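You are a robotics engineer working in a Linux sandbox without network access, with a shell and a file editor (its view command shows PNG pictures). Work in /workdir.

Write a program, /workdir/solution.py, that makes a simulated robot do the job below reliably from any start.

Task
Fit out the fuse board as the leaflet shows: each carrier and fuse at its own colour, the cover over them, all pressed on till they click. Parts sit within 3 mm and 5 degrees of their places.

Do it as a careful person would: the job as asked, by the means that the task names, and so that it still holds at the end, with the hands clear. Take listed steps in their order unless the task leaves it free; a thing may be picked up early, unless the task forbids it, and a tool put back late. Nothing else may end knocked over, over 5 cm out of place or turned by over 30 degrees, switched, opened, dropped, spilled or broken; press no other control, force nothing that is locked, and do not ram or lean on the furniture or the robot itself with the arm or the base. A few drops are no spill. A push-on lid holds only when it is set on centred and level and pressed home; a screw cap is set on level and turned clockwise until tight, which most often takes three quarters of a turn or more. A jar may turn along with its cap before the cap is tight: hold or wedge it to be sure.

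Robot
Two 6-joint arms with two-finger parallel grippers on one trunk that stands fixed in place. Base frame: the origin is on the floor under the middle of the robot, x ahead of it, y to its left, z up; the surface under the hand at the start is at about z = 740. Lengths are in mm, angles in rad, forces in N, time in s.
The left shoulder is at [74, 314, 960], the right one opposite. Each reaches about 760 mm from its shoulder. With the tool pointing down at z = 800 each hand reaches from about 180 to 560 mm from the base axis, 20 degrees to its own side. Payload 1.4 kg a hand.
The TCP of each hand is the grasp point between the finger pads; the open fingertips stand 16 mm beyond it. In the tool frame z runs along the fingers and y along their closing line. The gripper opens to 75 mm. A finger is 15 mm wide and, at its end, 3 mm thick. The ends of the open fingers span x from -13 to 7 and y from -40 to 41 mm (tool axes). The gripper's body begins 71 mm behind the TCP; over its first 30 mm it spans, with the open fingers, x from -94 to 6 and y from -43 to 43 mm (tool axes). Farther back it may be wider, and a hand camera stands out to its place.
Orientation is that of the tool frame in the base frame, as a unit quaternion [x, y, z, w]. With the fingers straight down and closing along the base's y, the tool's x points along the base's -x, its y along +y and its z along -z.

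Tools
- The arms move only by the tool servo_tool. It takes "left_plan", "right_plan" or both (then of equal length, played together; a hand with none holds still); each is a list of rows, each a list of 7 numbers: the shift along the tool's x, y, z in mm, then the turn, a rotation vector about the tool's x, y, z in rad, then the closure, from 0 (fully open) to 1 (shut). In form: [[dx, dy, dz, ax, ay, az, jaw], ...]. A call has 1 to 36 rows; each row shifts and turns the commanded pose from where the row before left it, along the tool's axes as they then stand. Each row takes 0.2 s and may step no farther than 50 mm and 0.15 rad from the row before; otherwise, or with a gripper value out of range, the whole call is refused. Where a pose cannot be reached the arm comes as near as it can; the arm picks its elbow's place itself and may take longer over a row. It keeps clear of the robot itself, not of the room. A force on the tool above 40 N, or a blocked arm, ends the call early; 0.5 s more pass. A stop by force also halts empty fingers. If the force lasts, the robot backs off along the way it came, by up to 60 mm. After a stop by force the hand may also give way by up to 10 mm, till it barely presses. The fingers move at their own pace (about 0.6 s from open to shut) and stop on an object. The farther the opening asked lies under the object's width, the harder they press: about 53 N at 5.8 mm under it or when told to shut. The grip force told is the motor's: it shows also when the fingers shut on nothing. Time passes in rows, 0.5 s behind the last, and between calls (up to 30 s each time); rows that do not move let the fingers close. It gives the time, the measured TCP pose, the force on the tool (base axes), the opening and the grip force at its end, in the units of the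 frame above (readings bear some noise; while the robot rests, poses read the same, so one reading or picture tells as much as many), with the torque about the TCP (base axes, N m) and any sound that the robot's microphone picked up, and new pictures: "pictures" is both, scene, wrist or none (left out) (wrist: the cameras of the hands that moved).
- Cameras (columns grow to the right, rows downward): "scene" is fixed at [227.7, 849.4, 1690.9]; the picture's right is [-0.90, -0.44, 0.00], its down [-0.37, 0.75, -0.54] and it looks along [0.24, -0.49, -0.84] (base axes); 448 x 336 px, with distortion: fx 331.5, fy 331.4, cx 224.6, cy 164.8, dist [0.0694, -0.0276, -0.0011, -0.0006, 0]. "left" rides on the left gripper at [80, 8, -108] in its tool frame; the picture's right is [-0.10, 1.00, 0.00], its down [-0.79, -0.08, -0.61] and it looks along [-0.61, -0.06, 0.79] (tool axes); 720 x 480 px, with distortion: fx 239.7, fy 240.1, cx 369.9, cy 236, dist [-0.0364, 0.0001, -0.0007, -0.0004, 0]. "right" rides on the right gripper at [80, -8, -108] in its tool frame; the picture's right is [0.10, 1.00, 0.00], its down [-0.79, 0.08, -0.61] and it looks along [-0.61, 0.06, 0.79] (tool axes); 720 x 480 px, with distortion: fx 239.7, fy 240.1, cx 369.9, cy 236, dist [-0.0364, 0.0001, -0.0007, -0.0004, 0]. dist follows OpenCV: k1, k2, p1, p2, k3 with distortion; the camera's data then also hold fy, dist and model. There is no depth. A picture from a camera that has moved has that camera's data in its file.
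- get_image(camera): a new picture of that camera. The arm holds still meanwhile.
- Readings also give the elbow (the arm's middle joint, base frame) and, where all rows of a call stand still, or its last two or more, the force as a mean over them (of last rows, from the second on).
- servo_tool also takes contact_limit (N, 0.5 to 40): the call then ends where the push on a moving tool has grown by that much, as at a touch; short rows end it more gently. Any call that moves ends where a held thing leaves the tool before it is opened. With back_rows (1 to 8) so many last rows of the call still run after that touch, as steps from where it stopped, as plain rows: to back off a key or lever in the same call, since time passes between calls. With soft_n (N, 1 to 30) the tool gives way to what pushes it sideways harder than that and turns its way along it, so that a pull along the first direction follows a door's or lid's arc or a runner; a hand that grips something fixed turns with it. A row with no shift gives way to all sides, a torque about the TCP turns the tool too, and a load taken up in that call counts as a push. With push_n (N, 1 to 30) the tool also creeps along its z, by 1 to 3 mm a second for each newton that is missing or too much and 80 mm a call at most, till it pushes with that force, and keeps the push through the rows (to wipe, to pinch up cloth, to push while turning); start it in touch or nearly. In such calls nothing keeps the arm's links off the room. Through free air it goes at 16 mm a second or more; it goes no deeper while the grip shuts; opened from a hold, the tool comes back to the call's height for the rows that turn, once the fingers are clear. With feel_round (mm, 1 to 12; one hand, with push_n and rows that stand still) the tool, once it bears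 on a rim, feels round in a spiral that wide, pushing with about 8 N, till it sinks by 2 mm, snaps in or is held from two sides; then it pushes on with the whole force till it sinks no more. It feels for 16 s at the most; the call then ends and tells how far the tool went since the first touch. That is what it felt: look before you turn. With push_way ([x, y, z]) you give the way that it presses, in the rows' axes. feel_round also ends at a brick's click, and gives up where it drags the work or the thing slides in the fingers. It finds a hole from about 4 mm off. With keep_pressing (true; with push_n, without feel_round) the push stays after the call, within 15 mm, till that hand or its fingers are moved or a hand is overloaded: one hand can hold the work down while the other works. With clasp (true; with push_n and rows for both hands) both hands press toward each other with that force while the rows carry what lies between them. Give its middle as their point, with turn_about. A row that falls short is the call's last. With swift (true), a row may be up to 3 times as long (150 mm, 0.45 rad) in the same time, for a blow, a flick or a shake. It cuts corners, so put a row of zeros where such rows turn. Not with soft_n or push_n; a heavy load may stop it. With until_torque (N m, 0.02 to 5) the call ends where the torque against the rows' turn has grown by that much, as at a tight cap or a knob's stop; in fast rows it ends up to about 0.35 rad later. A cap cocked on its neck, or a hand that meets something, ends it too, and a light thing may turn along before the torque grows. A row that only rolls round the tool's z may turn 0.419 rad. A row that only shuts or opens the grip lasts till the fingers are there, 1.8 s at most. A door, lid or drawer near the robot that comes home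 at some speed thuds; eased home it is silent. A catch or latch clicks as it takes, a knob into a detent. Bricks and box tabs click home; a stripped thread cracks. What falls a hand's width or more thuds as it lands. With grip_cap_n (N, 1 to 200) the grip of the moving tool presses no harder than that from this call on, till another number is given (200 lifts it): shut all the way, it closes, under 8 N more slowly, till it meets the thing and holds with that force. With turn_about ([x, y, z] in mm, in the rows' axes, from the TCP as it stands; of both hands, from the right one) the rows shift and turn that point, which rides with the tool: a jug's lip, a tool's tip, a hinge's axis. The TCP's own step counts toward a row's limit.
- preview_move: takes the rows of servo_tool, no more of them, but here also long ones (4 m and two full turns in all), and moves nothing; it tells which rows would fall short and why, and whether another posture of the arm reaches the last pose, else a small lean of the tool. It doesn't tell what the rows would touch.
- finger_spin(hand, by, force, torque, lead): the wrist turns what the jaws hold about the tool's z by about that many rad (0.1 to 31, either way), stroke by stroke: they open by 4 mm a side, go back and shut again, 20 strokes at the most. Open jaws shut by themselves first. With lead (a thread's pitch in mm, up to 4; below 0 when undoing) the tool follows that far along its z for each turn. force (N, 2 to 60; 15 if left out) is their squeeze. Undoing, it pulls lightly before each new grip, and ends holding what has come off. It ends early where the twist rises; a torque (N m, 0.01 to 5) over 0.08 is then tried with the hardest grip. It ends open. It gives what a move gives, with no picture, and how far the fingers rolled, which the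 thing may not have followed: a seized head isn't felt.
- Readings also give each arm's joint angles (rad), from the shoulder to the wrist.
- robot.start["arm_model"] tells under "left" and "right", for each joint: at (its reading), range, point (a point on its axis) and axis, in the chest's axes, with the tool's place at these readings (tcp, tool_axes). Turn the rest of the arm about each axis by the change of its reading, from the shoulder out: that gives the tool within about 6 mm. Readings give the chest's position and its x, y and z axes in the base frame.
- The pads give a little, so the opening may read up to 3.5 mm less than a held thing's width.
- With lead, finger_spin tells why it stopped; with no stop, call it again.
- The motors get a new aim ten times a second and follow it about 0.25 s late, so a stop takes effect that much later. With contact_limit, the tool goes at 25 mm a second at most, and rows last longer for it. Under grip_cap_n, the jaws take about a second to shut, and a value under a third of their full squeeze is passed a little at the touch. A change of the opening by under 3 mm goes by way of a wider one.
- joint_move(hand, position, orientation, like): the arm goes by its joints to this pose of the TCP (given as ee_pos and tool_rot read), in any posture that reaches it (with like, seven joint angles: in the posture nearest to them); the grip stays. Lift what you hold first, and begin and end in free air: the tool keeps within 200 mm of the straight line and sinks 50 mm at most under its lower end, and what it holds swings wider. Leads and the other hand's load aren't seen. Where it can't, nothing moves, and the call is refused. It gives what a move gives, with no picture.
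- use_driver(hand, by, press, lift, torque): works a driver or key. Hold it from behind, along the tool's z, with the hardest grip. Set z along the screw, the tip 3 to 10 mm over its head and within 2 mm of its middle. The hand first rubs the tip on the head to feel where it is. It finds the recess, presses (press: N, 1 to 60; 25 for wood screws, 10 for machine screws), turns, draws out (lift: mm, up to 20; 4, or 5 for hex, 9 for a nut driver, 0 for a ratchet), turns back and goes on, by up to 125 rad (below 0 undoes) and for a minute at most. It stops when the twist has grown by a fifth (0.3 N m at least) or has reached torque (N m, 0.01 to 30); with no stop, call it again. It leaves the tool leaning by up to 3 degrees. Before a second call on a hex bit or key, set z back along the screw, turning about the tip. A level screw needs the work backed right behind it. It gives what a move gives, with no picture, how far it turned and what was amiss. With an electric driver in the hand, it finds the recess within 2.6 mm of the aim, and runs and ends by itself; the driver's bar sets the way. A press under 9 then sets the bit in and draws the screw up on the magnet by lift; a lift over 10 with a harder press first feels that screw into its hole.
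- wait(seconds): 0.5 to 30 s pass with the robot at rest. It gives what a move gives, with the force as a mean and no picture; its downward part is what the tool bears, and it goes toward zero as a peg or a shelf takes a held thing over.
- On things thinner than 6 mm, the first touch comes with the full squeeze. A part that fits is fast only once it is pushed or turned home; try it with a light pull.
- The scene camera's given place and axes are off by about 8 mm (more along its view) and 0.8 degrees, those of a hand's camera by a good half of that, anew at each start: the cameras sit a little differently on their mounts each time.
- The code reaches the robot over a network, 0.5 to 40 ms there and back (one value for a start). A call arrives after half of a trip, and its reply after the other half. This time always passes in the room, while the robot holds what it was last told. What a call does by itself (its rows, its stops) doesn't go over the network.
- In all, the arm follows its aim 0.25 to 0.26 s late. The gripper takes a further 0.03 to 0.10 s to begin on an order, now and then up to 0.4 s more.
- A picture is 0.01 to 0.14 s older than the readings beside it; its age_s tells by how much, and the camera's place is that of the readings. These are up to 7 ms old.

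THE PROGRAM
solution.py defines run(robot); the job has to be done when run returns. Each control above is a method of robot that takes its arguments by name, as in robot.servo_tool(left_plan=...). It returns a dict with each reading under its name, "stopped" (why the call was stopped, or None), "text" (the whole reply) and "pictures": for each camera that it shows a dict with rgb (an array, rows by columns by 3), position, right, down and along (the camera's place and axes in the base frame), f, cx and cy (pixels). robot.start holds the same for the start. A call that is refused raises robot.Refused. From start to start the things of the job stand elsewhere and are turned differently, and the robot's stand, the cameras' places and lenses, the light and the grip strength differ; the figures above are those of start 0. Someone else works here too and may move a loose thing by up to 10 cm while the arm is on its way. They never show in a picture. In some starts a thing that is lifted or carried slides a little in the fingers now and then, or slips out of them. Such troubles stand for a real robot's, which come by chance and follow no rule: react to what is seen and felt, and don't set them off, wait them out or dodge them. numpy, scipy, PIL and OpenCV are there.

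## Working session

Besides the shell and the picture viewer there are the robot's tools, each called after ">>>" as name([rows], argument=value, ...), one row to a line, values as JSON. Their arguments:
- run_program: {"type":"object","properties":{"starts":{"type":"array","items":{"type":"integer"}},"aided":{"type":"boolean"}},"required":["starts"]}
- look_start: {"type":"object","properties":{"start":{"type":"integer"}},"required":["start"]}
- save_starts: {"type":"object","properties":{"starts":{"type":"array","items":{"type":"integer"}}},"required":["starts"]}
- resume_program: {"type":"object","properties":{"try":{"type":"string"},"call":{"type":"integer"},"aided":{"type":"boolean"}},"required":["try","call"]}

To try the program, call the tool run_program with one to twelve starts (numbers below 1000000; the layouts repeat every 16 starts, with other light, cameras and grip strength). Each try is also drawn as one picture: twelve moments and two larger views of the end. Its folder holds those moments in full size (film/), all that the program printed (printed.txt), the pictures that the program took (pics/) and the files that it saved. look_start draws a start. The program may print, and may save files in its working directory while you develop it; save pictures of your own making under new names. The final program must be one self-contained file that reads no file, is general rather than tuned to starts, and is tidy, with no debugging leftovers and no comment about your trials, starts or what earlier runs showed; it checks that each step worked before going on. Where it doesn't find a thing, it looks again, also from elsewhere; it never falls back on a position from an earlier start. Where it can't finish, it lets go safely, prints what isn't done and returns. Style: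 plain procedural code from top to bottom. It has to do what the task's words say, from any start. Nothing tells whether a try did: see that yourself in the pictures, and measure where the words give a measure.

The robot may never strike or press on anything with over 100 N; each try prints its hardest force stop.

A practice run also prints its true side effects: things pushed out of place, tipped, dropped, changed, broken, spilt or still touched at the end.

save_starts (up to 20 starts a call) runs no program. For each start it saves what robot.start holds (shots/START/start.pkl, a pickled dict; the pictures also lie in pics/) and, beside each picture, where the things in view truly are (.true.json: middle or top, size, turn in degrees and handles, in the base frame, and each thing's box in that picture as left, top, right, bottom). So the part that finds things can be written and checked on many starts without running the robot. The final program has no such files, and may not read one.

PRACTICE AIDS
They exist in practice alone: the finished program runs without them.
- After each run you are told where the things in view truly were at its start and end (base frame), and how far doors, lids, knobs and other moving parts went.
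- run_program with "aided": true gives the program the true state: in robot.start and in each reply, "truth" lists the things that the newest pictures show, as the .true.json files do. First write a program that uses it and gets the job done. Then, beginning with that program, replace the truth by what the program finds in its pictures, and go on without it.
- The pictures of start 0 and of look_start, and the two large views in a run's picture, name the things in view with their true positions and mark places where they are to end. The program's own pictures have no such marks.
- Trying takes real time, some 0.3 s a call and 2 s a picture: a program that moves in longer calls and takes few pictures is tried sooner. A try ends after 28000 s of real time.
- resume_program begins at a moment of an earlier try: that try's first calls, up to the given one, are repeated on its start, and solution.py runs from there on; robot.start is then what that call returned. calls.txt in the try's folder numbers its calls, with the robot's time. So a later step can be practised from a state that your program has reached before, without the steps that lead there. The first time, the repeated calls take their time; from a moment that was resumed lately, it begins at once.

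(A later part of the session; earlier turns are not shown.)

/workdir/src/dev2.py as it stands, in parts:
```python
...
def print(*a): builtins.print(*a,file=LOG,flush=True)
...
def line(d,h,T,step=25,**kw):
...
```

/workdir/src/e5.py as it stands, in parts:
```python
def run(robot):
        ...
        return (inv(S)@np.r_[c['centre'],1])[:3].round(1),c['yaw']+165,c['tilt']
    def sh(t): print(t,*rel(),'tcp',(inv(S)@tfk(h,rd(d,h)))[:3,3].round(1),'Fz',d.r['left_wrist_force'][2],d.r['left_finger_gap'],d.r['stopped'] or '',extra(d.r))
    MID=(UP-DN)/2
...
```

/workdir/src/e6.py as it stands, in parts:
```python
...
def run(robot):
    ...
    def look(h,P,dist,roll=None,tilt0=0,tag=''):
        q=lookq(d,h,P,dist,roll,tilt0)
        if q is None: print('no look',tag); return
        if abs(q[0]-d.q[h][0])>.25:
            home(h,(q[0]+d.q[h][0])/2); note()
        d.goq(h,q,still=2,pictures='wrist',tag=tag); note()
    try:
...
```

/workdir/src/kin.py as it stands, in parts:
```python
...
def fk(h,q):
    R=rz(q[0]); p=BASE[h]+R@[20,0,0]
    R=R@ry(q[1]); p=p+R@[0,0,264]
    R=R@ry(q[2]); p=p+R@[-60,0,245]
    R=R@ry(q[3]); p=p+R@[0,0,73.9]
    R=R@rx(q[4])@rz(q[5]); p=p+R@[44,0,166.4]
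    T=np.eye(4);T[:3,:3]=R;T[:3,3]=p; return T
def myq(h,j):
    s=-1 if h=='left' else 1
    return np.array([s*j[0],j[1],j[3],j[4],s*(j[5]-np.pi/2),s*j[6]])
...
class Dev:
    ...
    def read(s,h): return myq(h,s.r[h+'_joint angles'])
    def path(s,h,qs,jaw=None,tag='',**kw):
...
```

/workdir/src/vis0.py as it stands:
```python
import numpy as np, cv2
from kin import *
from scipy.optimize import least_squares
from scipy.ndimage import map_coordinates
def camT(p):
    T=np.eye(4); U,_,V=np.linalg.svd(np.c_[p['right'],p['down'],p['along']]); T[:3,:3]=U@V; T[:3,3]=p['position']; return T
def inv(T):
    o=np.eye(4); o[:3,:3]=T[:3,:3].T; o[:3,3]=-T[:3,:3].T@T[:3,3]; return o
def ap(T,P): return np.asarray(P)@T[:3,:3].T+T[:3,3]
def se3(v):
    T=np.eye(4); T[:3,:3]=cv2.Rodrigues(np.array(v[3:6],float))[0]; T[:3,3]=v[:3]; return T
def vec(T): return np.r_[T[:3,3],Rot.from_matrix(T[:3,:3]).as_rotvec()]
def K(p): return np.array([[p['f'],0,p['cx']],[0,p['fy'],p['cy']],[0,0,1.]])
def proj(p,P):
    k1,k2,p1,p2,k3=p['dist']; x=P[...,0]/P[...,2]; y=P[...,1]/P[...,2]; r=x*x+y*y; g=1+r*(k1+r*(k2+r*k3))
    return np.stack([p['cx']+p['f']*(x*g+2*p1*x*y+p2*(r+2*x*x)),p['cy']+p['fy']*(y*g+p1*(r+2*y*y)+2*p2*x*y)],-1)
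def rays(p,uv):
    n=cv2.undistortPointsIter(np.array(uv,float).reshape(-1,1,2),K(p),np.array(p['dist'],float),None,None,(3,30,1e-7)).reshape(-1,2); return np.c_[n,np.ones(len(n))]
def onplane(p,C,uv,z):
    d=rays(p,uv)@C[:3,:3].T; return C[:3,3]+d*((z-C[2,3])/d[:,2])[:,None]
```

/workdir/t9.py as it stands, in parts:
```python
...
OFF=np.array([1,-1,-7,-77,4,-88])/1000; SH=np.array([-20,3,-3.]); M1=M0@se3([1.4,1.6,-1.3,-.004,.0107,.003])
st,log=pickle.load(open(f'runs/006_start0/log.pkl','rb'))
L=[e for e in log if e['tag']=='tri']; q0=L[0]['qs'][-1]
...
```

```bash
cd /workdir; for d in runs/022*; do echo $d $(grep -v "^{" $d/dev.txt | cut -c1-200) $(grep -o "'leaflet', 'centre.*'tilt" $d/dev.txt | cut -c1-100); done
```

```text
runs/022_start10 'leaflet', 'centre': [890.0, 272.0, 873.0], 'size': [420.0, 193.0, 265.0], 'yaw': -93.0, 'tilt
runs/022_start11 'leaflet', 'centre': [752.0, 359.0, 873.0], 'size': [420.0, 193.0, 265.0], 'yaw': -104.0, 'tilt
runs/022_start12 'leaflet', 'centre': [819.0, 132.0, 873.0], 'size': [420.0, 193.0, 265.0], 'yaw': -94.0, 'tilt
runs/022_start13 'leaflet', 'centre': [850.0, 243.0, 873.0], 'size': [420.0, 193.0, 265.0], 'yaw': -94.0, 'tilt
runs/022_start14 'leaflet', 'centre': [773.0, 94.0, 873.0], 'size': [420.0, 193.0, 265.0], 'yaw': -86.0, 'tilt
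runs/022_start15 'leaflet', 'centre': [702.0, 330.0, 873.0], 'size': [420.0, 193.0, 265.0], 'yaw': -93.0, 'tilt
runs/022_start2 'leaflet', 'centre': [863.0, 110.0, 873.0], 'size': [420.0, 193.0, 265.0], 'yaw': -102.0, 'tilt
runs/022_start4 'leaflet', 'centre': [825.0, 107.0, 873.0], 'size': [420.0, 193.0, 265.0], 'yaw': -93.0, 'tilt
runs/022_start5 'leaflet', 'centre': [852.0, 238.0, 873.0], 'size': [420.0, 193.0, 265.0], 'yaw': -104.0, 'tilt
runs/022_start6 'leaflet', 'centre': [784.0, 210.0, 873.0], 'size': [420.0, 193.0, 265.0], 'yaw': -79.0, 'tilt
runs/022_start8 'leaflet', 'centre': [765.0, 321.0, 873.0], 'size': [420.0, 193.0, 265.0], 'yaw': -94.0, 'tilt
runs/022_start9 'leaflet', 'centre': [728.0, 101.0, 873.0], 'size': [420.0, 193.0, 265.0], 'yaw': -109.0, 'tilt
```

```bash
cd /workdir; python3 - <<'E'
import sys; sys.path.insert(0,'src')
from vis0 import *
st,log=pickle.load(open('runs/006_start0/log.pkl','rb'))
E=[e for e in log if e['tag']=='jaw']; print([e['r']['left_finger_gap'] for e in E])
ims=[]
for e in (E[0],E[4]):
    im=e['r']['pictures']['left']['rgb'][180:480,160:580,::-1]; im=(255*(im/255.)**.5).astype(np.uint8); im=cv2.resize(im,None,fx=2.2,fy=2.2,interpolation=cv2.INTER_CUBIC)
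    for u in range(160,580,20):
        x=int((u-160+.5)*2.2); cv2.line(im,(x,0),(x,im.shape[0]),(255,255,0) if u%100==0 else (150,120,60),1); u%40==0 and cv2.putText(im,str(u),(x,12),0,.4,(0,0,255))
    for v in range(180,480,20):
        y=int((v-180+.5)*2.2); cv2.line(im,(0,y),(im.shape[1],y),(255,255,0) if v%100==0 else (150,120,60),1); cv2.putText(im,str(v),(0,y),0,.4,(0,0,255))
    ims.append(im)
cv2.imwrite('v/a.png',np.hstack(ims))
E
```

```text
[74.9, 59.9, 45.1, 30.1, 15.1, 0.2]
```

View /workdir/v/a.png

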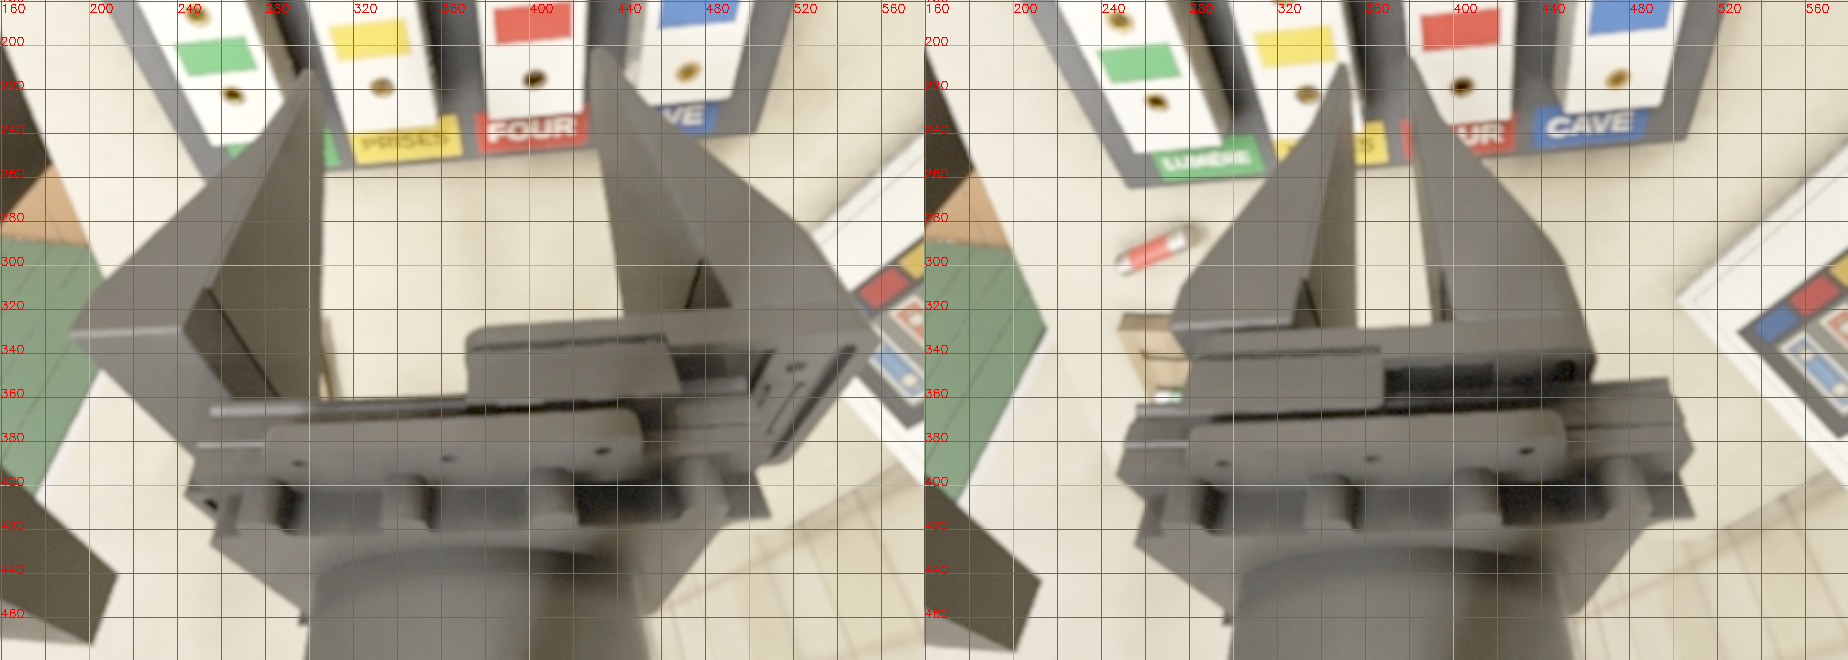

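```bash
cd /workdir; python3 - <<'E'
import sys,glob; sys.path.insert(0,'src')
from vis0 import *
C=[]
for f in sorted(glob.glob('runs/022*/log.pkl'))+sorted(glob.glob('runs/014*/log.pkl')):
    st,log=pickle.load(open(f,'rb'))
    for i,e in enumerate(log):
        if e['h']!='left' or not e['r'].get('pictures'): continue
        p=e['r']['pictures']['left']; q=myq('left',e['r']['left_joint angles'])
        M=inv(fk('left',q))@camT(p); T=fk('left',q+np.array([1,-1,-7,-77,4,-88])/1000)@M; T[:3,3]+=[-20,3,-3]
        for t in e['r']['truth']:
            if t['name'].endswith('carrier'):
                P=ap(inv(T),t['centre']); uv=proj(p,P)
                if P[2]>0 and 90<uv[0]<630 and 60<uv[1]<260 and (uv[1]<170 or abs(uv[0]-365)>170): 
                    r=int(240*52/P[2]); im=cv2.getRectSubPix(p['rgb'],(2*r,2*r),tuple(uv)); C.append((P[2],f,i,cv2.resize(im,(360,360),interpolation=cv2.INTER_CUBIC)[...,::-1]))
C.sort(key=lambda c:c[0]); C=C[:20]; print([(round(c[0]),c[1][9:-8],c[2]) for c in C])
cv2.imwrite('v/a.png',np.vstack([np.hstack([c[3] for c in C[i:i+5]]) for i in range(0,20,5)]))
E
```

```text
[(39, 'start4', 32), (71, 'start13', 26), (81, 'start2', 25), (93, 'start12', 21), (94, 'start1', 27), (110, 'start8', 6), (117, 'start9', 6), (121, 'start11', 27), (133, 'start11', 32), (144, 'start15', 33), (148, 'start10', 33), (151, 'start3', 32), (160, 'start2', 29), (160, 'start9', 31), (161, 'start8', 33), (163, 'start11', 33), (164, 'start10', 29), (167, 'start11', 32), (169, 'start5', 32), (170, 'start8', 34)]
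```

View /workdir/v/a.png

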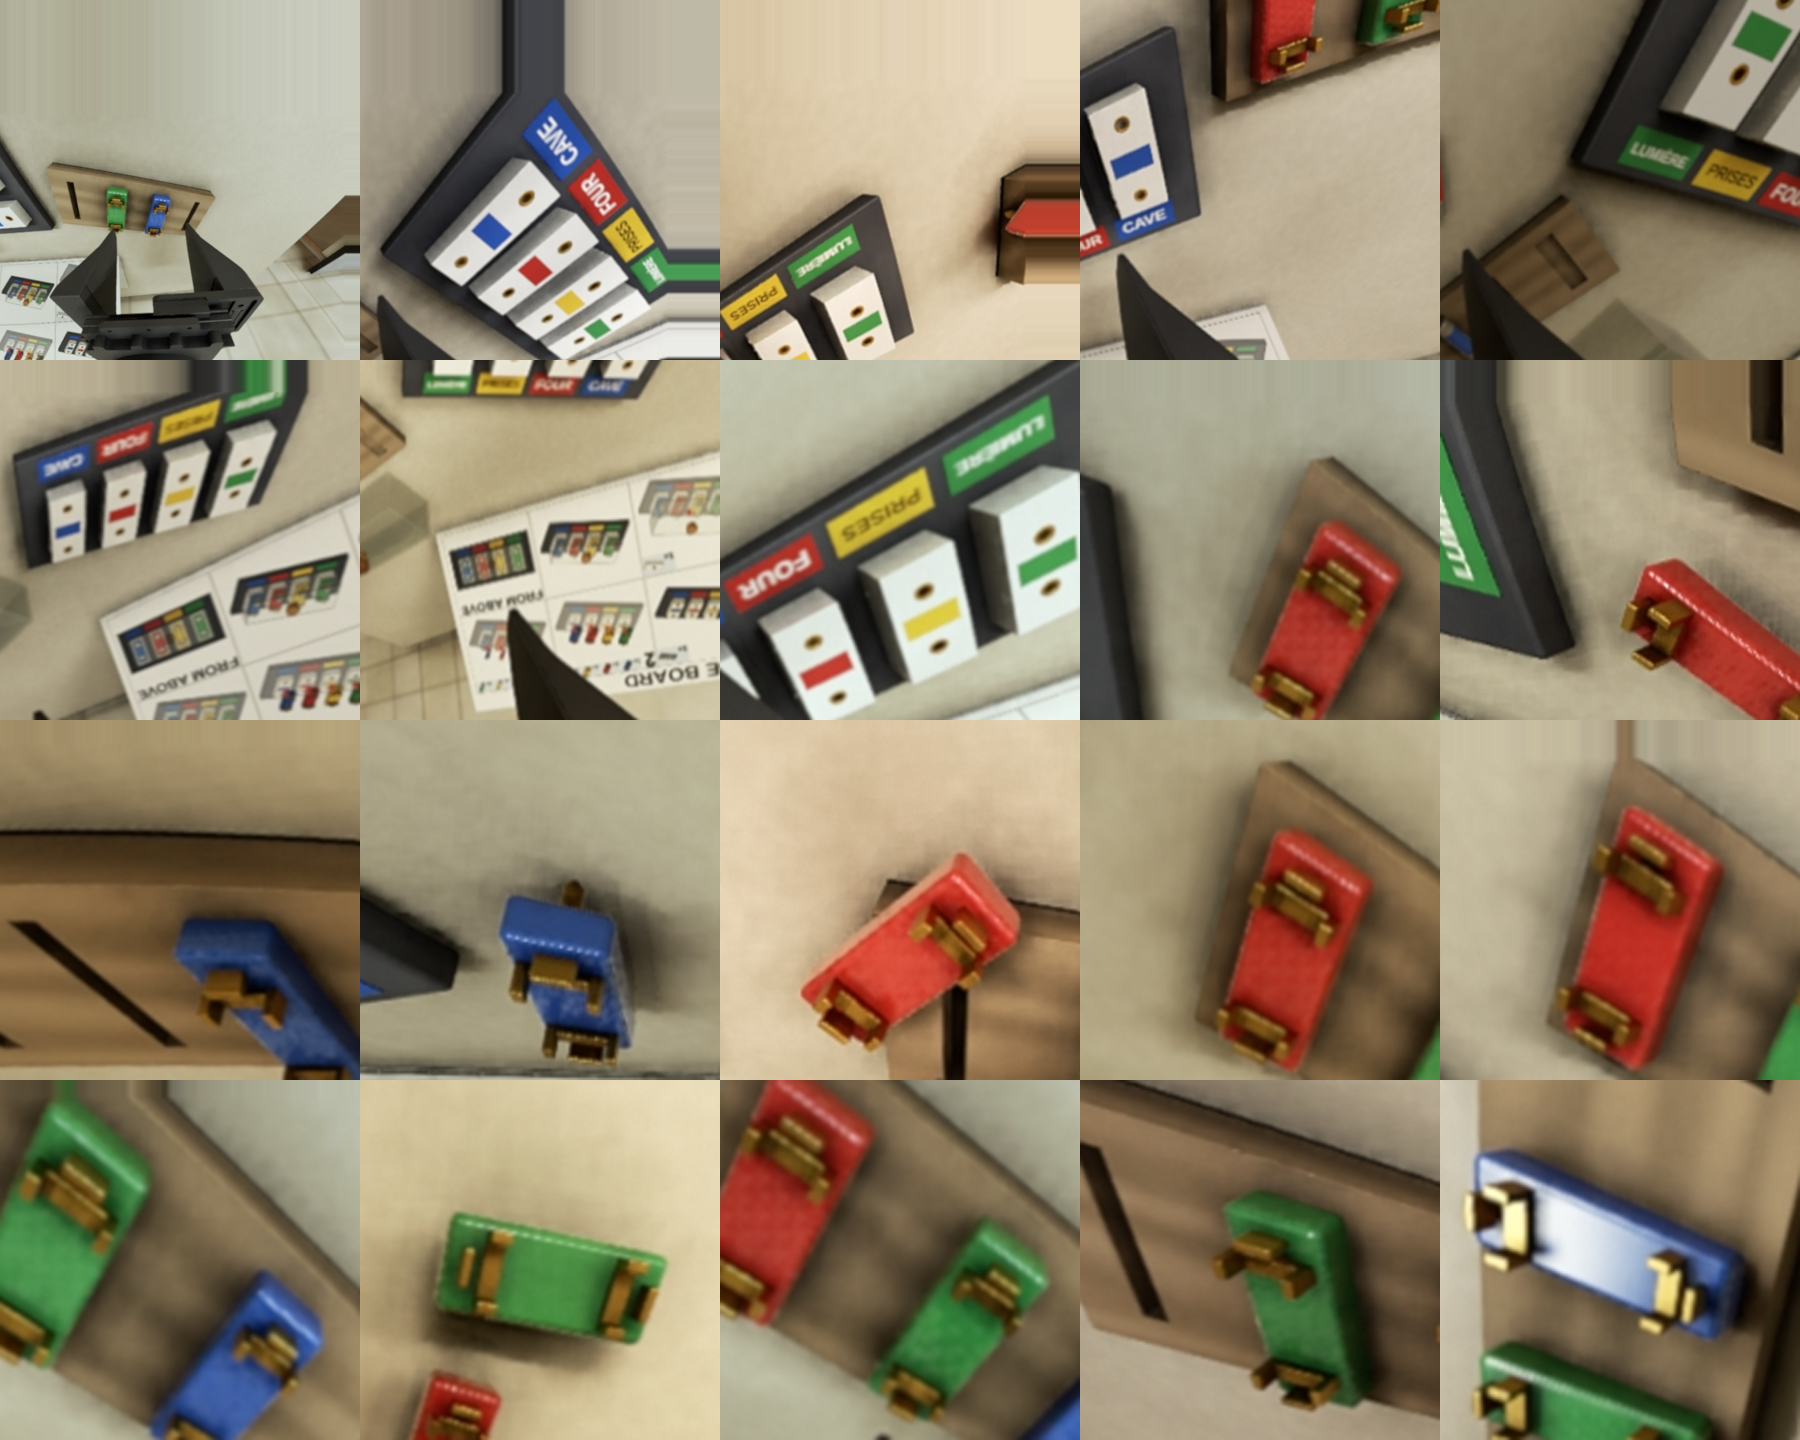

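```bash
cd /workdir; cat > p/01_head.py <<'E'
"""Fit out the fuse board: four carriers, then four fuses, then the cover.

Lengths are in mm and angles in rad. Poses are 4 x 4 matrices in a frame that is the robot's base
frame raised to the table top. The readings of the arms are a few degrees off, so both arms are
first calibrated on the board; every grasp and every insertion is then guided by the hand cameras.
"""
import itertools
from types import SimpleNamespace

import cv2
import numpy as np
from scipy.optimize import least_squares
from scipy.spatial.transform import Rotation

X, Y, Z = np.eye(3)
CORNERS = np.array(list(itertools.product((-1.0, 1.0), repeat=3)))
TABLE_HEIGHT = 740.0
COLOURS = ("green", "yellow", "red", "blue")


class Trouble(Exception):
    """A step did not work out."""


E
cat > p/02_geom.py <<'E'
# ---------------------------------------------------------------- poses

def pose(shift=(0, 0, 0), turn=(0, 0, 0)):
    """Pose from a shift and a rotation vector; both may be stacked."""
    shift, turn = np.broadcast_arrays(np.asarray(shift, float), np.asarray(turn, float))
    T = np.zeros(shift.shape[:-1] + (4, 4))
    T[..., :3, :3] = Rotation.from_rotvec(turn.reshape(-1, 3).copy()).as_matrix().reshape(T[..., :3, :3].shape)
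    T[..., :3, 3] = shift
    T[..., 3, 3] = 1
    return T


def as_vector(T):
    """Shift and rotation vector of a pose."""
    turn = Rotation.from_matrix(T[..., :3, :3].reshape(-1, 3, 3)).as_rotvec()
    return np.concatenate([T[..., :3, 3], turn.reshape(T.shape[:-2] + (3,))], -1)


def inverse(T):
    U = T.copy()
    U[..., :3, :3] = np.swapaxes(T[..., :3, :3], -1, -2)
    U[..., :3, 3:] = -U[..., :3, :3] @ T[..., :3, 3:]
    return U


def apply(T, points):
    """Rows of points carried by a pose, or by each of a stack of poses."""
    return np.asarray(points, float) @ np.swapaxes(T[..., :3, :3], -1, -2) + T[..., None, :3, 3]


def between(A, B, share):
    """The poses at the given shares of the straight way from A to B."""
    step = np.multiply.outer(share, as_vector(inverse(A) @ B))
    return A @ pose(step[..., :3], step[..., 3:])


def raised(T, height):
    return pose(np.multiply.outer(height, Z)) @ T


def length(vectors):
    return np.linalg.norm(vectors, axis=-1)


def unit(vectors):
    return vectors / np.maximum(length(vectors), 1e-9)[..., None]


def box(T, low, high):
    """A box, given by two corners in the frame T, as (pose of its middle, half sizes)."""
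    return T @ pose(np.add(low, high) / 2), np.subtract(high, low) / 2


def behind(points, eye, boxes):
    """Which points the boxes hide from the eye."""
    hidden = np.zeros(len(points), bool)
    for T, half in boxes:
        start = apply(inverse(T), points)
        way = apply(inverse(T), [eye]) - start + 1e-9
        near, far = np.sort([(-half - start) / way, (half - start) / way], axis=0)
        hidden |= (far.min(1) > np.maximum(near.max(1), 0)) & (near.max(1) < 1)
    return hidden


E
cat > p/03_kin.py <<'E'
# ---------------------------------------------------------------- arm model

SHOULDER = np.array([60.0, 300.0, 0.0])          # of the left arm, from the chest
LINKS = np.array([(0, 0, 0), (20, 0, 0), (0, 0, 264), (-60, 0, 245), (0, 0, 73.9), (0, 0, 0), (44, 0, 166.4)])
AXES = np.array([Z, Y, Y, Y, X, Z])
LOWEST = np.array([-1.5, -0.9, 0.27, -1.5, -1.5, -2.02])
HIGHEST = np.array([1.5, 2.02, 2.9, 1.5, 1.5, 2.02])


def forward(q):
    """Tool pose relative to the shoulder."""
    T = np.eye(4)
    for i in range(6):
        T = T @ pose(LINKS[i], np.multiply.outer(q[..., i], AXES[i]))
    return T @ pose(LINKS[6])


def backward(T):
    """Elbow-up joints for tool poses relative to the shoulder; NaN beyond the arm's length."""
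    wrist = T[..., :3, 3] - T[..., :3, :3] @ LINKS[6]
    swing = np.arctan2(wrist[..., 1], wrist[..., 0])
    outward = np.cos(swing) * T[..., 0, 2] + np.sin(swing) * T[..., 1, 2]
    across = np.cos(swing)[..., None] * T[..., 1, :3] - np.sin(swing)[..., None] * T[..., 0, :3]
    pitch = np.arctan2(outward, T[..., 2, 2]) % (2 * np.pi)
    out = length(wrist[..., :2]) - LINKS[1, 0] - LINKS[4, 2] * np.sin(pitch)
    up = wrist[..., 2] - LINKS[4, 2] * np.cos(pitch)
    upper, fore = length(LINKS[2:4])
    with np.errstate(invalid="ignore"):
        bend = np.arccos((out ** 2 + up ** 2 - upper ** 2 - fore ** 2) / (2 * upper * fore))
    shoulder = np.arctan2(out, up) - np.arctan2(fore * np.sin(bend), upper + fore * np.cos(bend))
    elbow = bend - np.arctan2(LINKS[3, 0], LINKS[3, 2])
    return np.stack([swing, shoulder, elbow, pitch - shoulder - elbow, -np.arcsin(np.clip(across[..., 2], -1, 1)),
                     np.arctan2(across[..., 0], across[..., 1])], -1)


def tool_at(arm, q):
    """Where the tool truly is at these joint readings."""
    return arm.base @ forward(q + arm.zero)


def joints_for(arm, T):
    """The joint readings at which the tool truly is at T."""
    return backward(inverse(arm.base) @ T) - arm.zero


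def slack(q):
    """How far the joints are from their nearest stop; negative where out of reach."""
    return np.nan_to_num(np.minimum(q - LOWEST, HIGHEST - q).min(-1), nan=-1.0)


def jacobian(arm, q, point):
    """Shift of a point that rides with the tool, and turn of the tool, for each joint."""
    T, columns = arm.base, []
    for link, axis, angle in zip(LINKS, AXES, q + arm.zero):
        T = T @ pose(link, axis * angle)
        columns.append(np.r_[np.cross(T[:3, :3] @ axis, point - T[:3, 3]), T[:3, :3] @ axis])
    return np.array(columns).T


def read_pose(arm):
    turn = Rotation.from_quat(arm.reply[arm.name + "_tool_rot"]).as_rotvec()
    return pose(arm.reply[arm.name + "_ee_pos"] - arm.shoulder, turn)


def take_readings(arm, reply):
    """Store a reply; the coarse joint readings are refined with the finer TCP reading."""
    arm.reply, arm.gap = reply, reply[arm.name + "_finger_gap"]
    j = reply[arm.name + "_joint angles"]
    q = np.array([j[0], j[1], j[3], j[4], j[5] - np.pi / 2, j[6]]) * [-arm.side, 1, 1, 1, -arm.side, -arm.side]
    places = forward(q + np.vstack([np.zeros(6), np.eye(6) * 1e-4]))[:, :3, 3]
    rates = (places[1:] - places[0]) / 1e-4
    arm.q = q + rates @ np.linalg.solve(rates.T @ rates + 1e3 * np.eye(3), read_pose(arm)[:3, 3] - places[0])


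def new_arm(robot, name, side):
    arm = SimpleNamespace(robot=robot, name=name, side=side, zero=np.zeros(6), mount=None, jaw=0.0, clicks=0)
    arm.shoulder = np.round(robot.start["chest position"]) + SHOULDER * [1, side, 1]
    arm.base = pose(arm.shoulder - TABLE_HEIGHT * Z)
    take_readings(arm, robot.start)
    arm.command = read_pose(arm)
    return arm


E
cat > p/05_cam.py <<'E'
# ---------------------------------------------------------------- pictures

# Outline of the finger on the +y side as the hand camera sees it, with y counted from its pad.
FINGER_OUTLINE = np.array([(-78, 0, -55), (-8, 0, 16), (-1, 1.5, 16), (3, 8, -25), (5, 18, -57), (6, 19, -68)])
PALM_OUTLINE = np.array([(6, -58, -66), (6, 58, -66), (-8, 45, -140), (-8, -45, -140)])


def new_view(arm, picture):
    """A hand camera's picture with the state of the arm and the camera's calibrated pose."""
    if arm.mount is None:
        turn = Rotation.from_matrix(np.c_[picture["right"], picture["down"], picture["along"]]).as_rotvec()
        arm.mount = inverse(forward(arm.q)) @ pose(picture["position"] - arm.shoulder, turn)
    return SimpleNamespace(rgb=picture["rgb"], focal=np.array([picture["f"], picture["fy"]]),
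                           centre=np.array([picture["cx"], picture["cy"]]), lens=np.array(picture["dist"], float),
                           arm=arm, q=arm.q, gap=arm.gap, camera=tool_at(arm, arm.q) @ arm.mount, clear=None)


def project(view, points):
    """Pixels of points; those outside the lens's field land far off the picture."""
    local = (np.asarray(points, float) - view.camera[:3, 3]) @ view.camera[:3, :3]
    depth = np.maximum(local[..., 2], length(local[..., :2]) / 2.8 + 1e-6)
    x, y = local[..., 0] / depth, local[..., 1] / depth
    k1, k2, p1, p2, k3 = view.lens
    r = x * x + y * y
    gain = 1 + r * (k1 + r * (k2 + r * k3))
    return view.centre + view.focal * np.stack([x * gain + 2 * p1 * x * y + p2 * (r + 2 * x * x),
                                                y * gain + 2 * p2 * x * y + p1 * (r + 2 * y * y)], -1)


def rays(view, pixels):
    ideal = (np.reshape(pixels, (-1, 1, 2)) - view.centre) / view.focal
    flat = cv2.undistortPointsIter(ideal, np.eye(3), view.lens, None, None, (3, 20, 1e-6))[:, 0]
    return unit(np.c_[flat, np.ones(len(flat))] @ view.camera[:3, :3].T)


def on_level(view, pixels, height):
    """Where the rays of these pixels come down to a height."""
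    eye, ways = view.camera[:3, 3], rays(view, pixels)
    return eye + ways * ((height - eye[2]) / np.minimum(ways[:, 2:], -1e-3))


def sample(image, pixels):
    """Values of an image between its pixels; zero outside it."""
    flat = np.float32(pixels).reshape(-1, 2)
    grid = np.resize(flat, (len(flat) // 256 + 1, 256, 2))
    values = cv2.remap(np.asarray(image, np.float32), grid, None, cv2.INTER_LINEAR)
    return values.reshape((-1,) + image.shape[2:])[:len(flat)].reshape(np.shape(pixels)[:-1] + image.shape[2:])


def finger_outlines(gap):
    return [(FINGER_OUTLINE + Y * gap / 2) * [1, side, 1] for side in (-1, 1)]


def clear_mask(view):
    """The pixels that show neither the gripper nor the picture's rim."""
    if view.clear is None:
        view.clear = np.zeros(view.rgb.shape[:2], np.uint8)
        view.clear[4:-4, 4:-4] = 1
        for outline in finger_outlines(view.gap) + [PALM_OUTLINE]:
            pixels = [np.int32(np.round(project(view, apply(view.camera @ inverse(view.arm.mount), outline))))]
            cv2.polylines(cv2.fillPoly(view.clear, pixels, 0), pixels, True, 0, 5)
    return view.clear


def in_sight(view, points, boxes=()):
    return (sample(clear_mask(view), project(view, points)) > 0.99) & ~behind(points, view.camera[:3, 3], boxes)


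def along_lines(starts, ends, spacing, margin):
    """Points along straight edges, a margin short of their ends, and the edges' directions."""
    points, ways = [], []
    for start, end in zip(np.asarray(starts, float), np.asarray(ends, float)):
        span, way = length(end - start), unit(end - start)
        steps = np.linspace(margin, span - margin, int(span / spacing) + 2)
        points.append(start + steps[:, None] * way)
        ways.append(np.tile(way, (len(steps), 1)))
    return np.vstack(points), np.vstack(ways)


def any_edge(profiles):
    return length(np.gradient(profiles, axis=1))


def find_edges(view, points, ways, reach, strength):
    """Search across projected edges: the normals, the offset of the best edge and its strength."""
    pixels = project(view, points)
    normals = unit(project(view, points + ways) - pixels)[:, ::-1] * [1, -1]
    steps = np.arange(-reach - 1, reach + 1.01, 0.5)
    profiles = sample(view.rgb, pixels[:, None] + steps[:, None] * normals[:, None])
    response = strength(cv2.GaussianBlur(profiles, (5, 1), 1.0))
    best = (response * (1 - 0.5 * (steps / reach) ** 2))[:, 2:-2].argmax(1) + 2
    before, peak, after = (response[np.arange(len(best)), best + i] for i in (-1, 0, 1))
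    fine = 0.5 * (before - after) / np.minimum(before - 2 * peak + after, -1e-6)
    return normals, steps[best] + 0.5 * np.clip(fine, -1, 1), peak * (abs(fine) < 1)


def fit_edges(views, T, outline, reaches, spread, strength=any_edge, faintest=3.0, prior=None):
    """Fit a pose so that the outline lies on the edges in the pictures.

    outline(view, T) gives edge points and their directions in the thing's frame. spread tells how
    far the pose may lie from the prior along and about the thing's axes. The result holds the pose,
    its information matrix, and the number and share of the points that lie on an edge.
    """
    prior, stiffness = T if prior is None else prior, np.diag(1 / np.square(spread, dtype=float))
    for reach in reaches:
        rates, offsets, found = [np.zeros((0, 6))], [[]], [[]]
        for view in views:
            local, ways = outline(view, T)
            if len(local):
                points = apply(T, local)
                normals, offset, peak = find_edges(view, points, ways @ T[:3, :3].T, reach, strength)
                moved = project(view, points[:, None] + T[:3, :3].T * 0.01) - project(view, points)[:, None]
                slope = (moved * normals[:, None]).sum(2) * 100
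                rates.append(np.c_[slope, np.cross(local, slope)])
                offsets.append(offset)
                found.append(peak > faintest)
        rates, offsets, found = np.vstack(rates), np.concatenate(offsets), np.concatenate(found)
        step, away = np.zeros(6), as_vector(inverse(prior) @ T)
        for scale in np.array([1, 0.6, 0.4, 0.25, 0.2, 0.2]) * reach:
            weights = found / (scale ** 2 + (offsets - rates @ step) ** 2)
            information = (rates.T * weights) @ rates + stiffness
            step = np.linalg.solve(information, (rates.T * weights) @ offsets - stiffness @ away)
        T = T @ pose(step[:3], step[3:])
    hits = (found * (abs(offsets - rates @ step) < 0.7)).sum()
    return SimpleNamespace(pose=T, information=information, hits=hits, share=hits / max(len(found), 1))


def calibrate_mount(arm, views):
    """Find how the camera sits on the hand from the outline of the open, dark fingers."""
    brightest = np.max([view.rgb.max(2) / np.median(view.rgb.max(2)) for view in views], 0)
    shadow = SimpleNamespace(**vars(views[0]))
    shadow.rgb, shadow.camera = np.dstack([np.clip(brightest, 0.3, 0.9) * 200] * 3), arm.mount
    left, right = finger_outlines(shadow.gap)
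    edges = along_lines([*left[1:], *right[:-1]], [*left[:-1], *right[1:]], 3, 1)
    fit = fit_edges([shadow], np.eye(4), lambda view, T: edges, (40, 25, 12, 6, 3, 2), [5] * 3 + [0.012] * 3,
                    lambda profiles: np.gradient(profiles[..., 0], axis=1))
    arm.fit = fit
    if fit.share > 0.4:
        arm.mount = inverse(fit.pose) @ arm.mount
    for view in views:
        view.camera, view.clear = tool_at(arm, view.q) @ arm.mount, None


E
cat > dev.py <<'E'
import glob,pickle,sys,os
for f in sorted(glob.glob('/workdir/p/0*.py'))+sorted(glob.glob('/workdir/p/1*.py')): exec(compile(open(f).read(),f,'exec'))
np.set_printoptions(suppress=True,precision=2,linewidth=220)
LOGS=sorted(glob.glob('runs/022*/log.pkl')+glob.glob('runs/014*/log.pkl'),key=lambda f:int(f.split('start')[1].split('/')[0]))
def load(f):
    st,log=pickle.load(open(f,'rb')); robot=SimpleNamespace(start=st)
    arms={'left':new_arm(robot,'left',1),'right':new_arm(robot,'right',-1)}; V=[]
    for i,e in enumerate(log):
        if e['r'].get('pictures'):
            a=arms[e['h']]; take_readings(a,e['r']); v=new_view(a,e['r']['pictures'][e['h']]); v.tag=e['tag']; v.i=i; v.lead=e['qs'][-1]-a.q
            v.truth={t['name']:t for t in e['r'].get('truth',[])}; V.append(v)
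    return arms,V
def sheet(ims,cols,name='v/a.png'):
    ims=list(ims)
    while len(ims)%cols: ims.append(ims[0]*0)
    cv2.imwrite(name,np.vstack([np.hstack(ims[i:i+cols]) for i in range(0,len(ims),cols)])[...,::-1])
def crop(v,c,r,size=360,pts=(),text='',img=None):
    s=size/(2*r); M=np.array([[s,0,size/2-s*c[0]],[0,s,size/2-s*c[1]]]); im=cv2.warpAffine(v.rgb if img is None else img,M,(size,size),flags=cv2.INTER_CUBIC)
    for P,col in zip(pts,[(255,0,255),(0,255,255),(255,255,255)]):
        for u in np.reshape(P,(-1,2)): cv2.circle(im,tuple(np.int32((M@np.r_[u,1])*8)),8,col,-1,cv2.LINE_AA,3)
    cv2.putText(im,text,(3,13),0,.45,(255,0,255),1); return im
E
cat > t11.py <<'E'
from dev import *
arms,V=load('runs/006_start0/log.pkl'); V=[v for v in V if v.tag=='jaw']; a,b=V[0],V[4]; a.camera=b.camera=arms['left'].mount
for s,u,w in ((-1,(300,211),(350,209)),(-1,(203,311),(280,305)),(-1,(191,332),(271,328)),(-1,(243,329),(326,325)),(-1,(255,311),(332,306)),(1,(432,201),(382,205)),(1,(557,324),(463,326)),(1,(478,297),(394,301))):
    f=lambda P:np.r_[project(a,P+Y*s*a.gap/2)-u,project(b,P+Y*s*b.gap/2)-w]
    r=least_squares(f,[0,0,0.]); print(s,r.x,r.fun)
for v in (a,b):
  for s,us in ((-1,[(303,213),(307,250),(305,320),(304,358)] if v is a else [(353,212),(355,250),(356,320)]),):
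    d=rays(v,us); e=v.camera[:3,3]; print(e+d*((s*v.gap/2-e[1])/d[:,1:2]))
E
python3 t11.py
```

```text
-1 [ 8.31 -3.49 12.7 ] [ 0.1   1.16 -0.1  -1.14]
-1 [ 11.02 -23.75 -56.14] [-0.05 -1.15  0.06  1.11]
-1 [  8.56 -25.63 -63.42] [-0.02 -0.53  0.02  0.51]
-1 [  7.51  -6.79 -62.44] [-0.01 -0.16  0.01  0.15]
-1 [  6.55  -5.93 -54.19] [-0.02 -0.49  0.03  0.47]
1 [ 5.54  0.21 17.44] [-0.01 -0.09  0.01  0.09]
1 [  6.83  23.25 -66.02] [-0.19 -2.34  0.15  2.36]
1 [  7.45   1.92 -54.42] [-0.05 -0.77  0.05  0.78]
[[ 10.5  -37.45   7.77]
 [ -7.6  -37.45  -3.6 ]
 [-28.86 -37.45 -35.66]
 [-38.94 -37.45 -51.07]]
[[ 14.16  -7.55  -1.71]
 [  0.95  -7.55 -16.67]
 [-13.47  -7.55 -47.31]]
```

```bash
cd /workdir; cat > t11.py <<'E'
import dev
from dev import *
if not os.path.exists('fing.pkl'):
    D=[]
    for f in LOGS:
        arms,V=load(f)
        for h,a in arms.items():
            S=[v for v in V if v.tag=='survey' and v.arm is a]; sh=[v for v in V if v.tag=='shut' and v.arm is a]; o=[]
            for G in (S,sh):
                b=np.max([v.rgb.max(2)/np.median(v.rgb.max(2)) for v in G],0); v=SimpleNamespace(**vars(G[0])); v.rgb=np.uint8(np.dstack([np.clip(b,0,1.25)*200]*3)); v.camera=a.mount; v.arm=None; o.append(v)
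            D.append(o)
    pickle.dump(D,open('fing.pkl','wb'))
D=pickle.load(open('fing.pkl','rb'))
def mod(g): return np.array([(g[0],0,-35),(g[1],0,0),(g[2],0,16),(7,0,16),(7,g[3],16),(7,g[4],-2),(7,g[5],-20),(7,g[6],-38),(7,g[7],g[9]),(7,g[8],-64)])
g=np.array([-38,-9,0,2.5,4,8,14,22,24,-56.])
def pts(g,gap):
    F=mod(g); l,r=[(F+Y*gap/2)*[1,s,1] for s in (-1,1)]; A=np.r_[l[1:],r[:-1]]; B=np.r_[l[:-1],r[1:]]
    if gap<5: k=np.tile(np.arange(9)>3,2); A=A[k];B=B[k]
    t=np.array([.2,.4,.6,.8]); return (A[:,None]+(B-A)[:,None]*t[:,None]).reshape(-1,3),np.repeat(unit(B-A),4,0)
st=lambda p:-np.gradient(p[...,0],axis=1)
Ts=[np.eye(4)]*len(D); sp=[4]*3+[.01]*3
for it in range(5):
    A=np.eye(10)*.01;b=np.zeros(10); sh=[]
    for k,vs in enumerate(D):
        f=fit_edges(vs,Ts[k],lambda v,T:pts(g,v.gap),(30,20,12,6,3,2) if it<2 else (3,2),sp,st,prior=np.eye(4)); Ts[k]=T=f.pose; sh.append(f.share)
        R=[];J=[];G=[]
        for v in vs:
            P,W=pts(g,v.gap); n,o,pk=find_edges(v,apply(T,P),W@T[:3,:3].T,8 if it<2 else 3,st); u=project(v,apply(T,P)); w=(pk>3)/np.sqrt(.25+o**2)
            R.append(o*w); J.append(np.array([((project(v,apply(T@pose(e[:3],e[3:]),P))-u)*n).sum(1)*w for e in np.eye(6)*1e-4]).T/1e-4); G.append(np.array([((project(v,apply(T,pts(g+e,v.gap)[0]))-u)*n).sum(1)*w for e in np.eye(10)*1e-3]).T/1e-3)
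        R=np.r_[np.concatenate(R),-as_vector(T)/sp];J=np.vstack(J+[np.diag(1/np.array(sp))]);G=np.vstack(G+[np.zeros((6,10))]); G-=J@np.linalg.lstsq(J,G,rcond=None)[0]; A+=G.T@G;b+=G.T@R
    g=g+np.linalg.solve(A,b); print(g,np.mean(sh),min(sh))
v=as_vector(np.array(Ts))*[1,1,1,1000,1000,1000]; print(v[::2].mean(0),v[::2].std(0),v[1::2].mean(0),v[1::2].std(0),abs(v).max(0))
sheet([crop(v,(368,270),150,600,[project(v,apply(Ts[k],pts(g,v.gap)[0]))]) for k in (0,3,5) for v in D[k]],3)
E
python3 t11.py
```

```text
[-39.13  -7.88   0.05   2.69   3.89   8.01  13.91  23.03  23.5  -58.72] 0.10331632653061225 0.05357142857142857
[-39.95  -5.8    0.02   3.16   3.64   8.15  13.83  23.31  23.05 -59.03] 0.10778061224489796 0.044642857142857144
[-39.84  -5.29   0.26   3.31   3.57   8.2   13.73  23.47  22.9  -58.88] 0.1100127551020408 0.03571428571428571
[-42.03  -4.83   0.18   3.43   3.49   8.25  13.67  23.55  22.9  -58.69] 0.1170280612244898 0.03571428571428571
[-43.6   -4.36   0.07   3.5    3.48   8.23  13.7   23.65  22.96 -58.66] 0.11926020408163265 0.0625
[ 0.97  3.02 -0.09  2.89 -1.11 -2.24] [ 4.44  4.69  6.11  8.95  5.91 10.44] [-0.08 -2.92 -1.62 -1.07  0.91 -1.91] [8.42 4.78 4.11 8.61 4.51 8.01] [17.17 10.53 12.73 25.87 13.23 23.64]
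```

View /workdir/v/a.png

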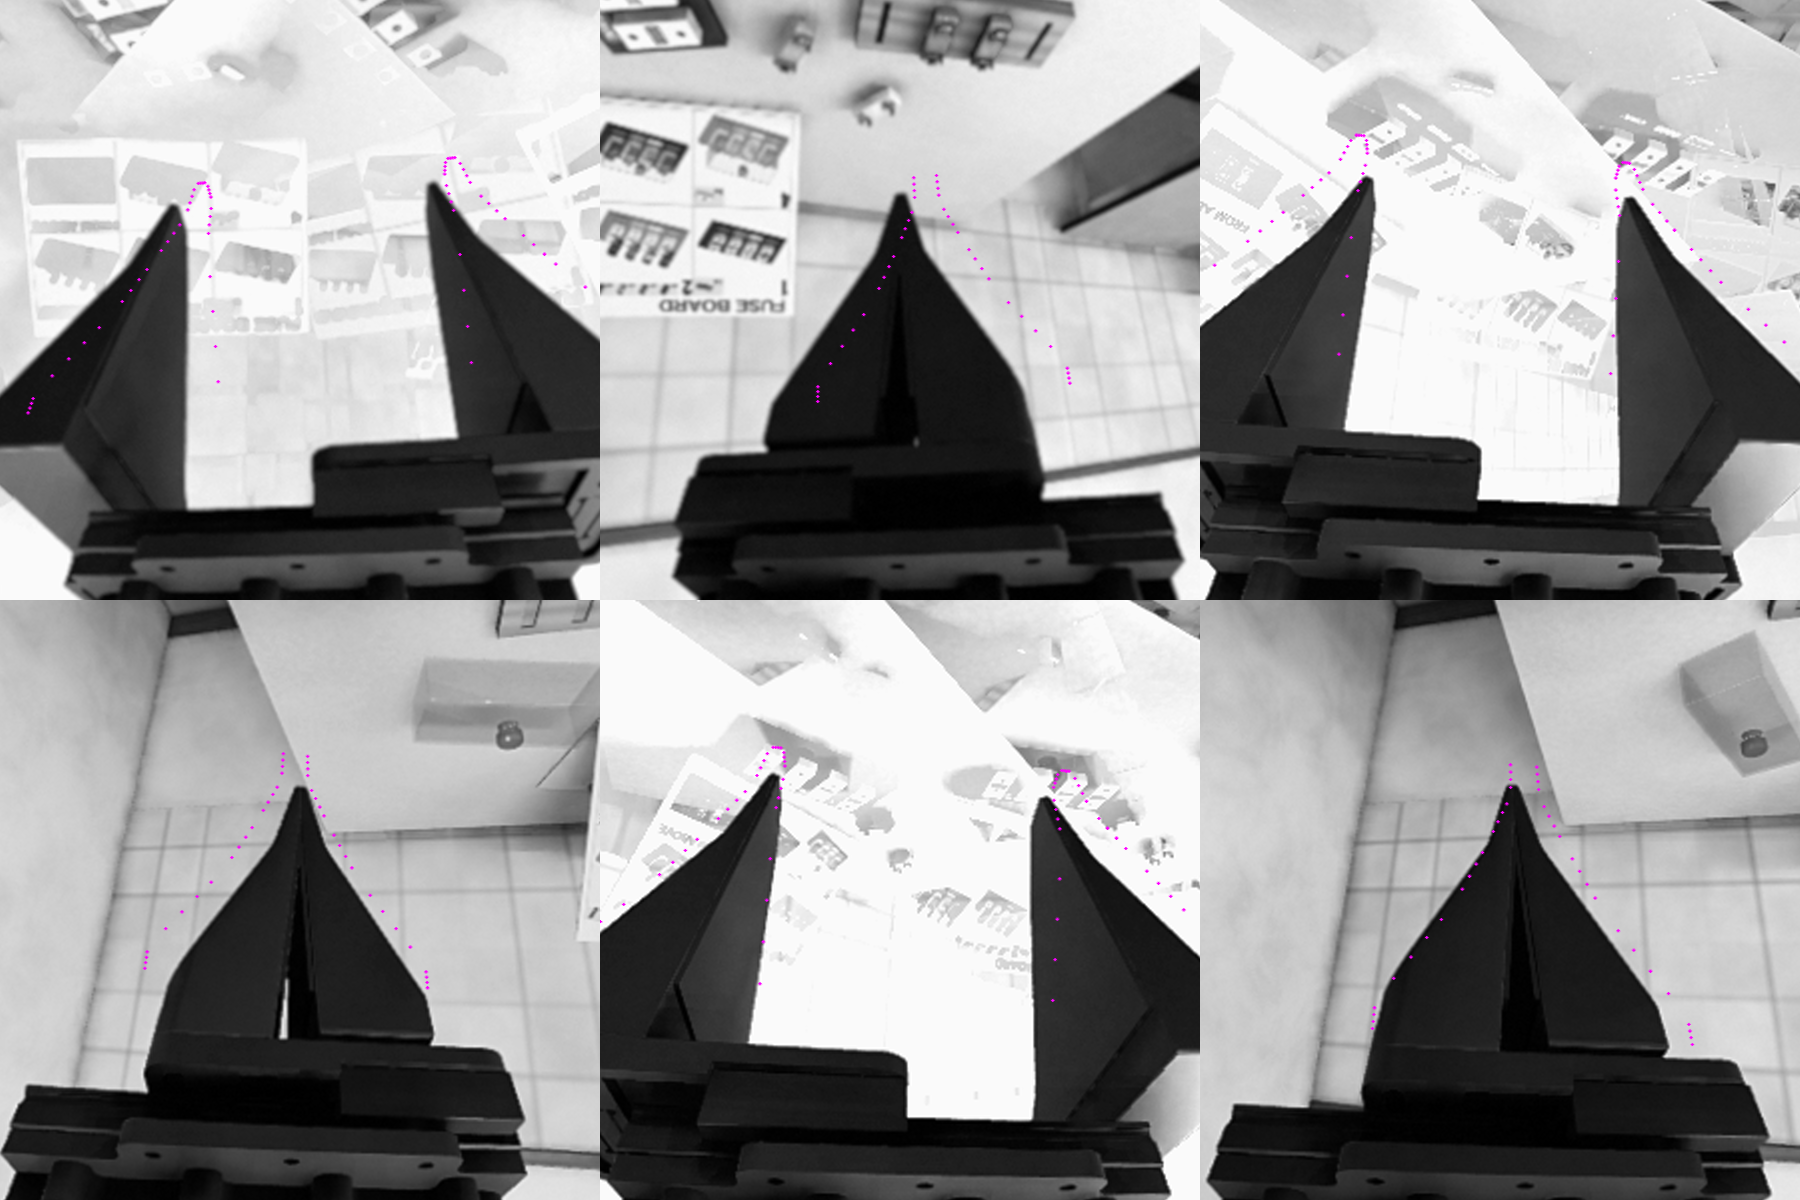

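```bash
cd /workdir; sed -i 's/st=lambda p:-np.gradient(p\[...,0\],axis=1)/st=lambda p:np.gradient(np.minimum(p[...,0],210),axis=1)/; s/range(5)/range(8)/' t11.py; python3 t11.py
```

```text
[-42.08 -15.29  -1.     0.67   3.9    7.82  15.63  21.72  24.78 -51.95] 0.48086734693877553 0.41964285714285715
[-41.85 -18.25  -2.73   0.87   3.85   7.96  16.08  22.51  24.11 -54.01] 0.6769770408163266 0.5892857142857143
[-41.86 -18.78  -4.27   0.91   3.84   8.01  16.22  23.04  23.35 -55.42] 0.7417091836734694 0.6964285714285714
[-41.96 -19.1   -4.82   0.98   3.88   8.14  16.38  23.05  23.1  -55.3 ] 0.789859693877551 0.7321428571428571
[-42.14 -19.35  -5.13   1.13   3.95   8.31  16.54  23.03  22.95 -55.01] 0.8051658163265305 0.7767857142857143
[-42.31 -19.48  -5.32   1.27   4.     8.45  16.63  23.03  22.83 -54.81] 0.8080357142857144 0.7678571428571429
[-42.39 -19.55  -5.41   1.39   4.02   8.56  16.69  23.02  22.74 -54.67] 0.8125 0.7678571428571429
[-42.44 -19.59  -5.48   1.49   4.04   8.65  16.73  23.02  22.69 -54.56] 0.8166454081632654 0.7678571428571429
[  0.18  -1.05  -1.15   2.31 -11.28  -0.48] [3.07 2.98 3.57 3.85 5.65 4.02] [ -0.09  -1.11  -1.47   3.5  -10.64  -0.23] [3.52 3.24 5.39 6.95 4.63 5.4 ] [ 6.94  8.06 10.71 14.97 23.79 10.53]
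```

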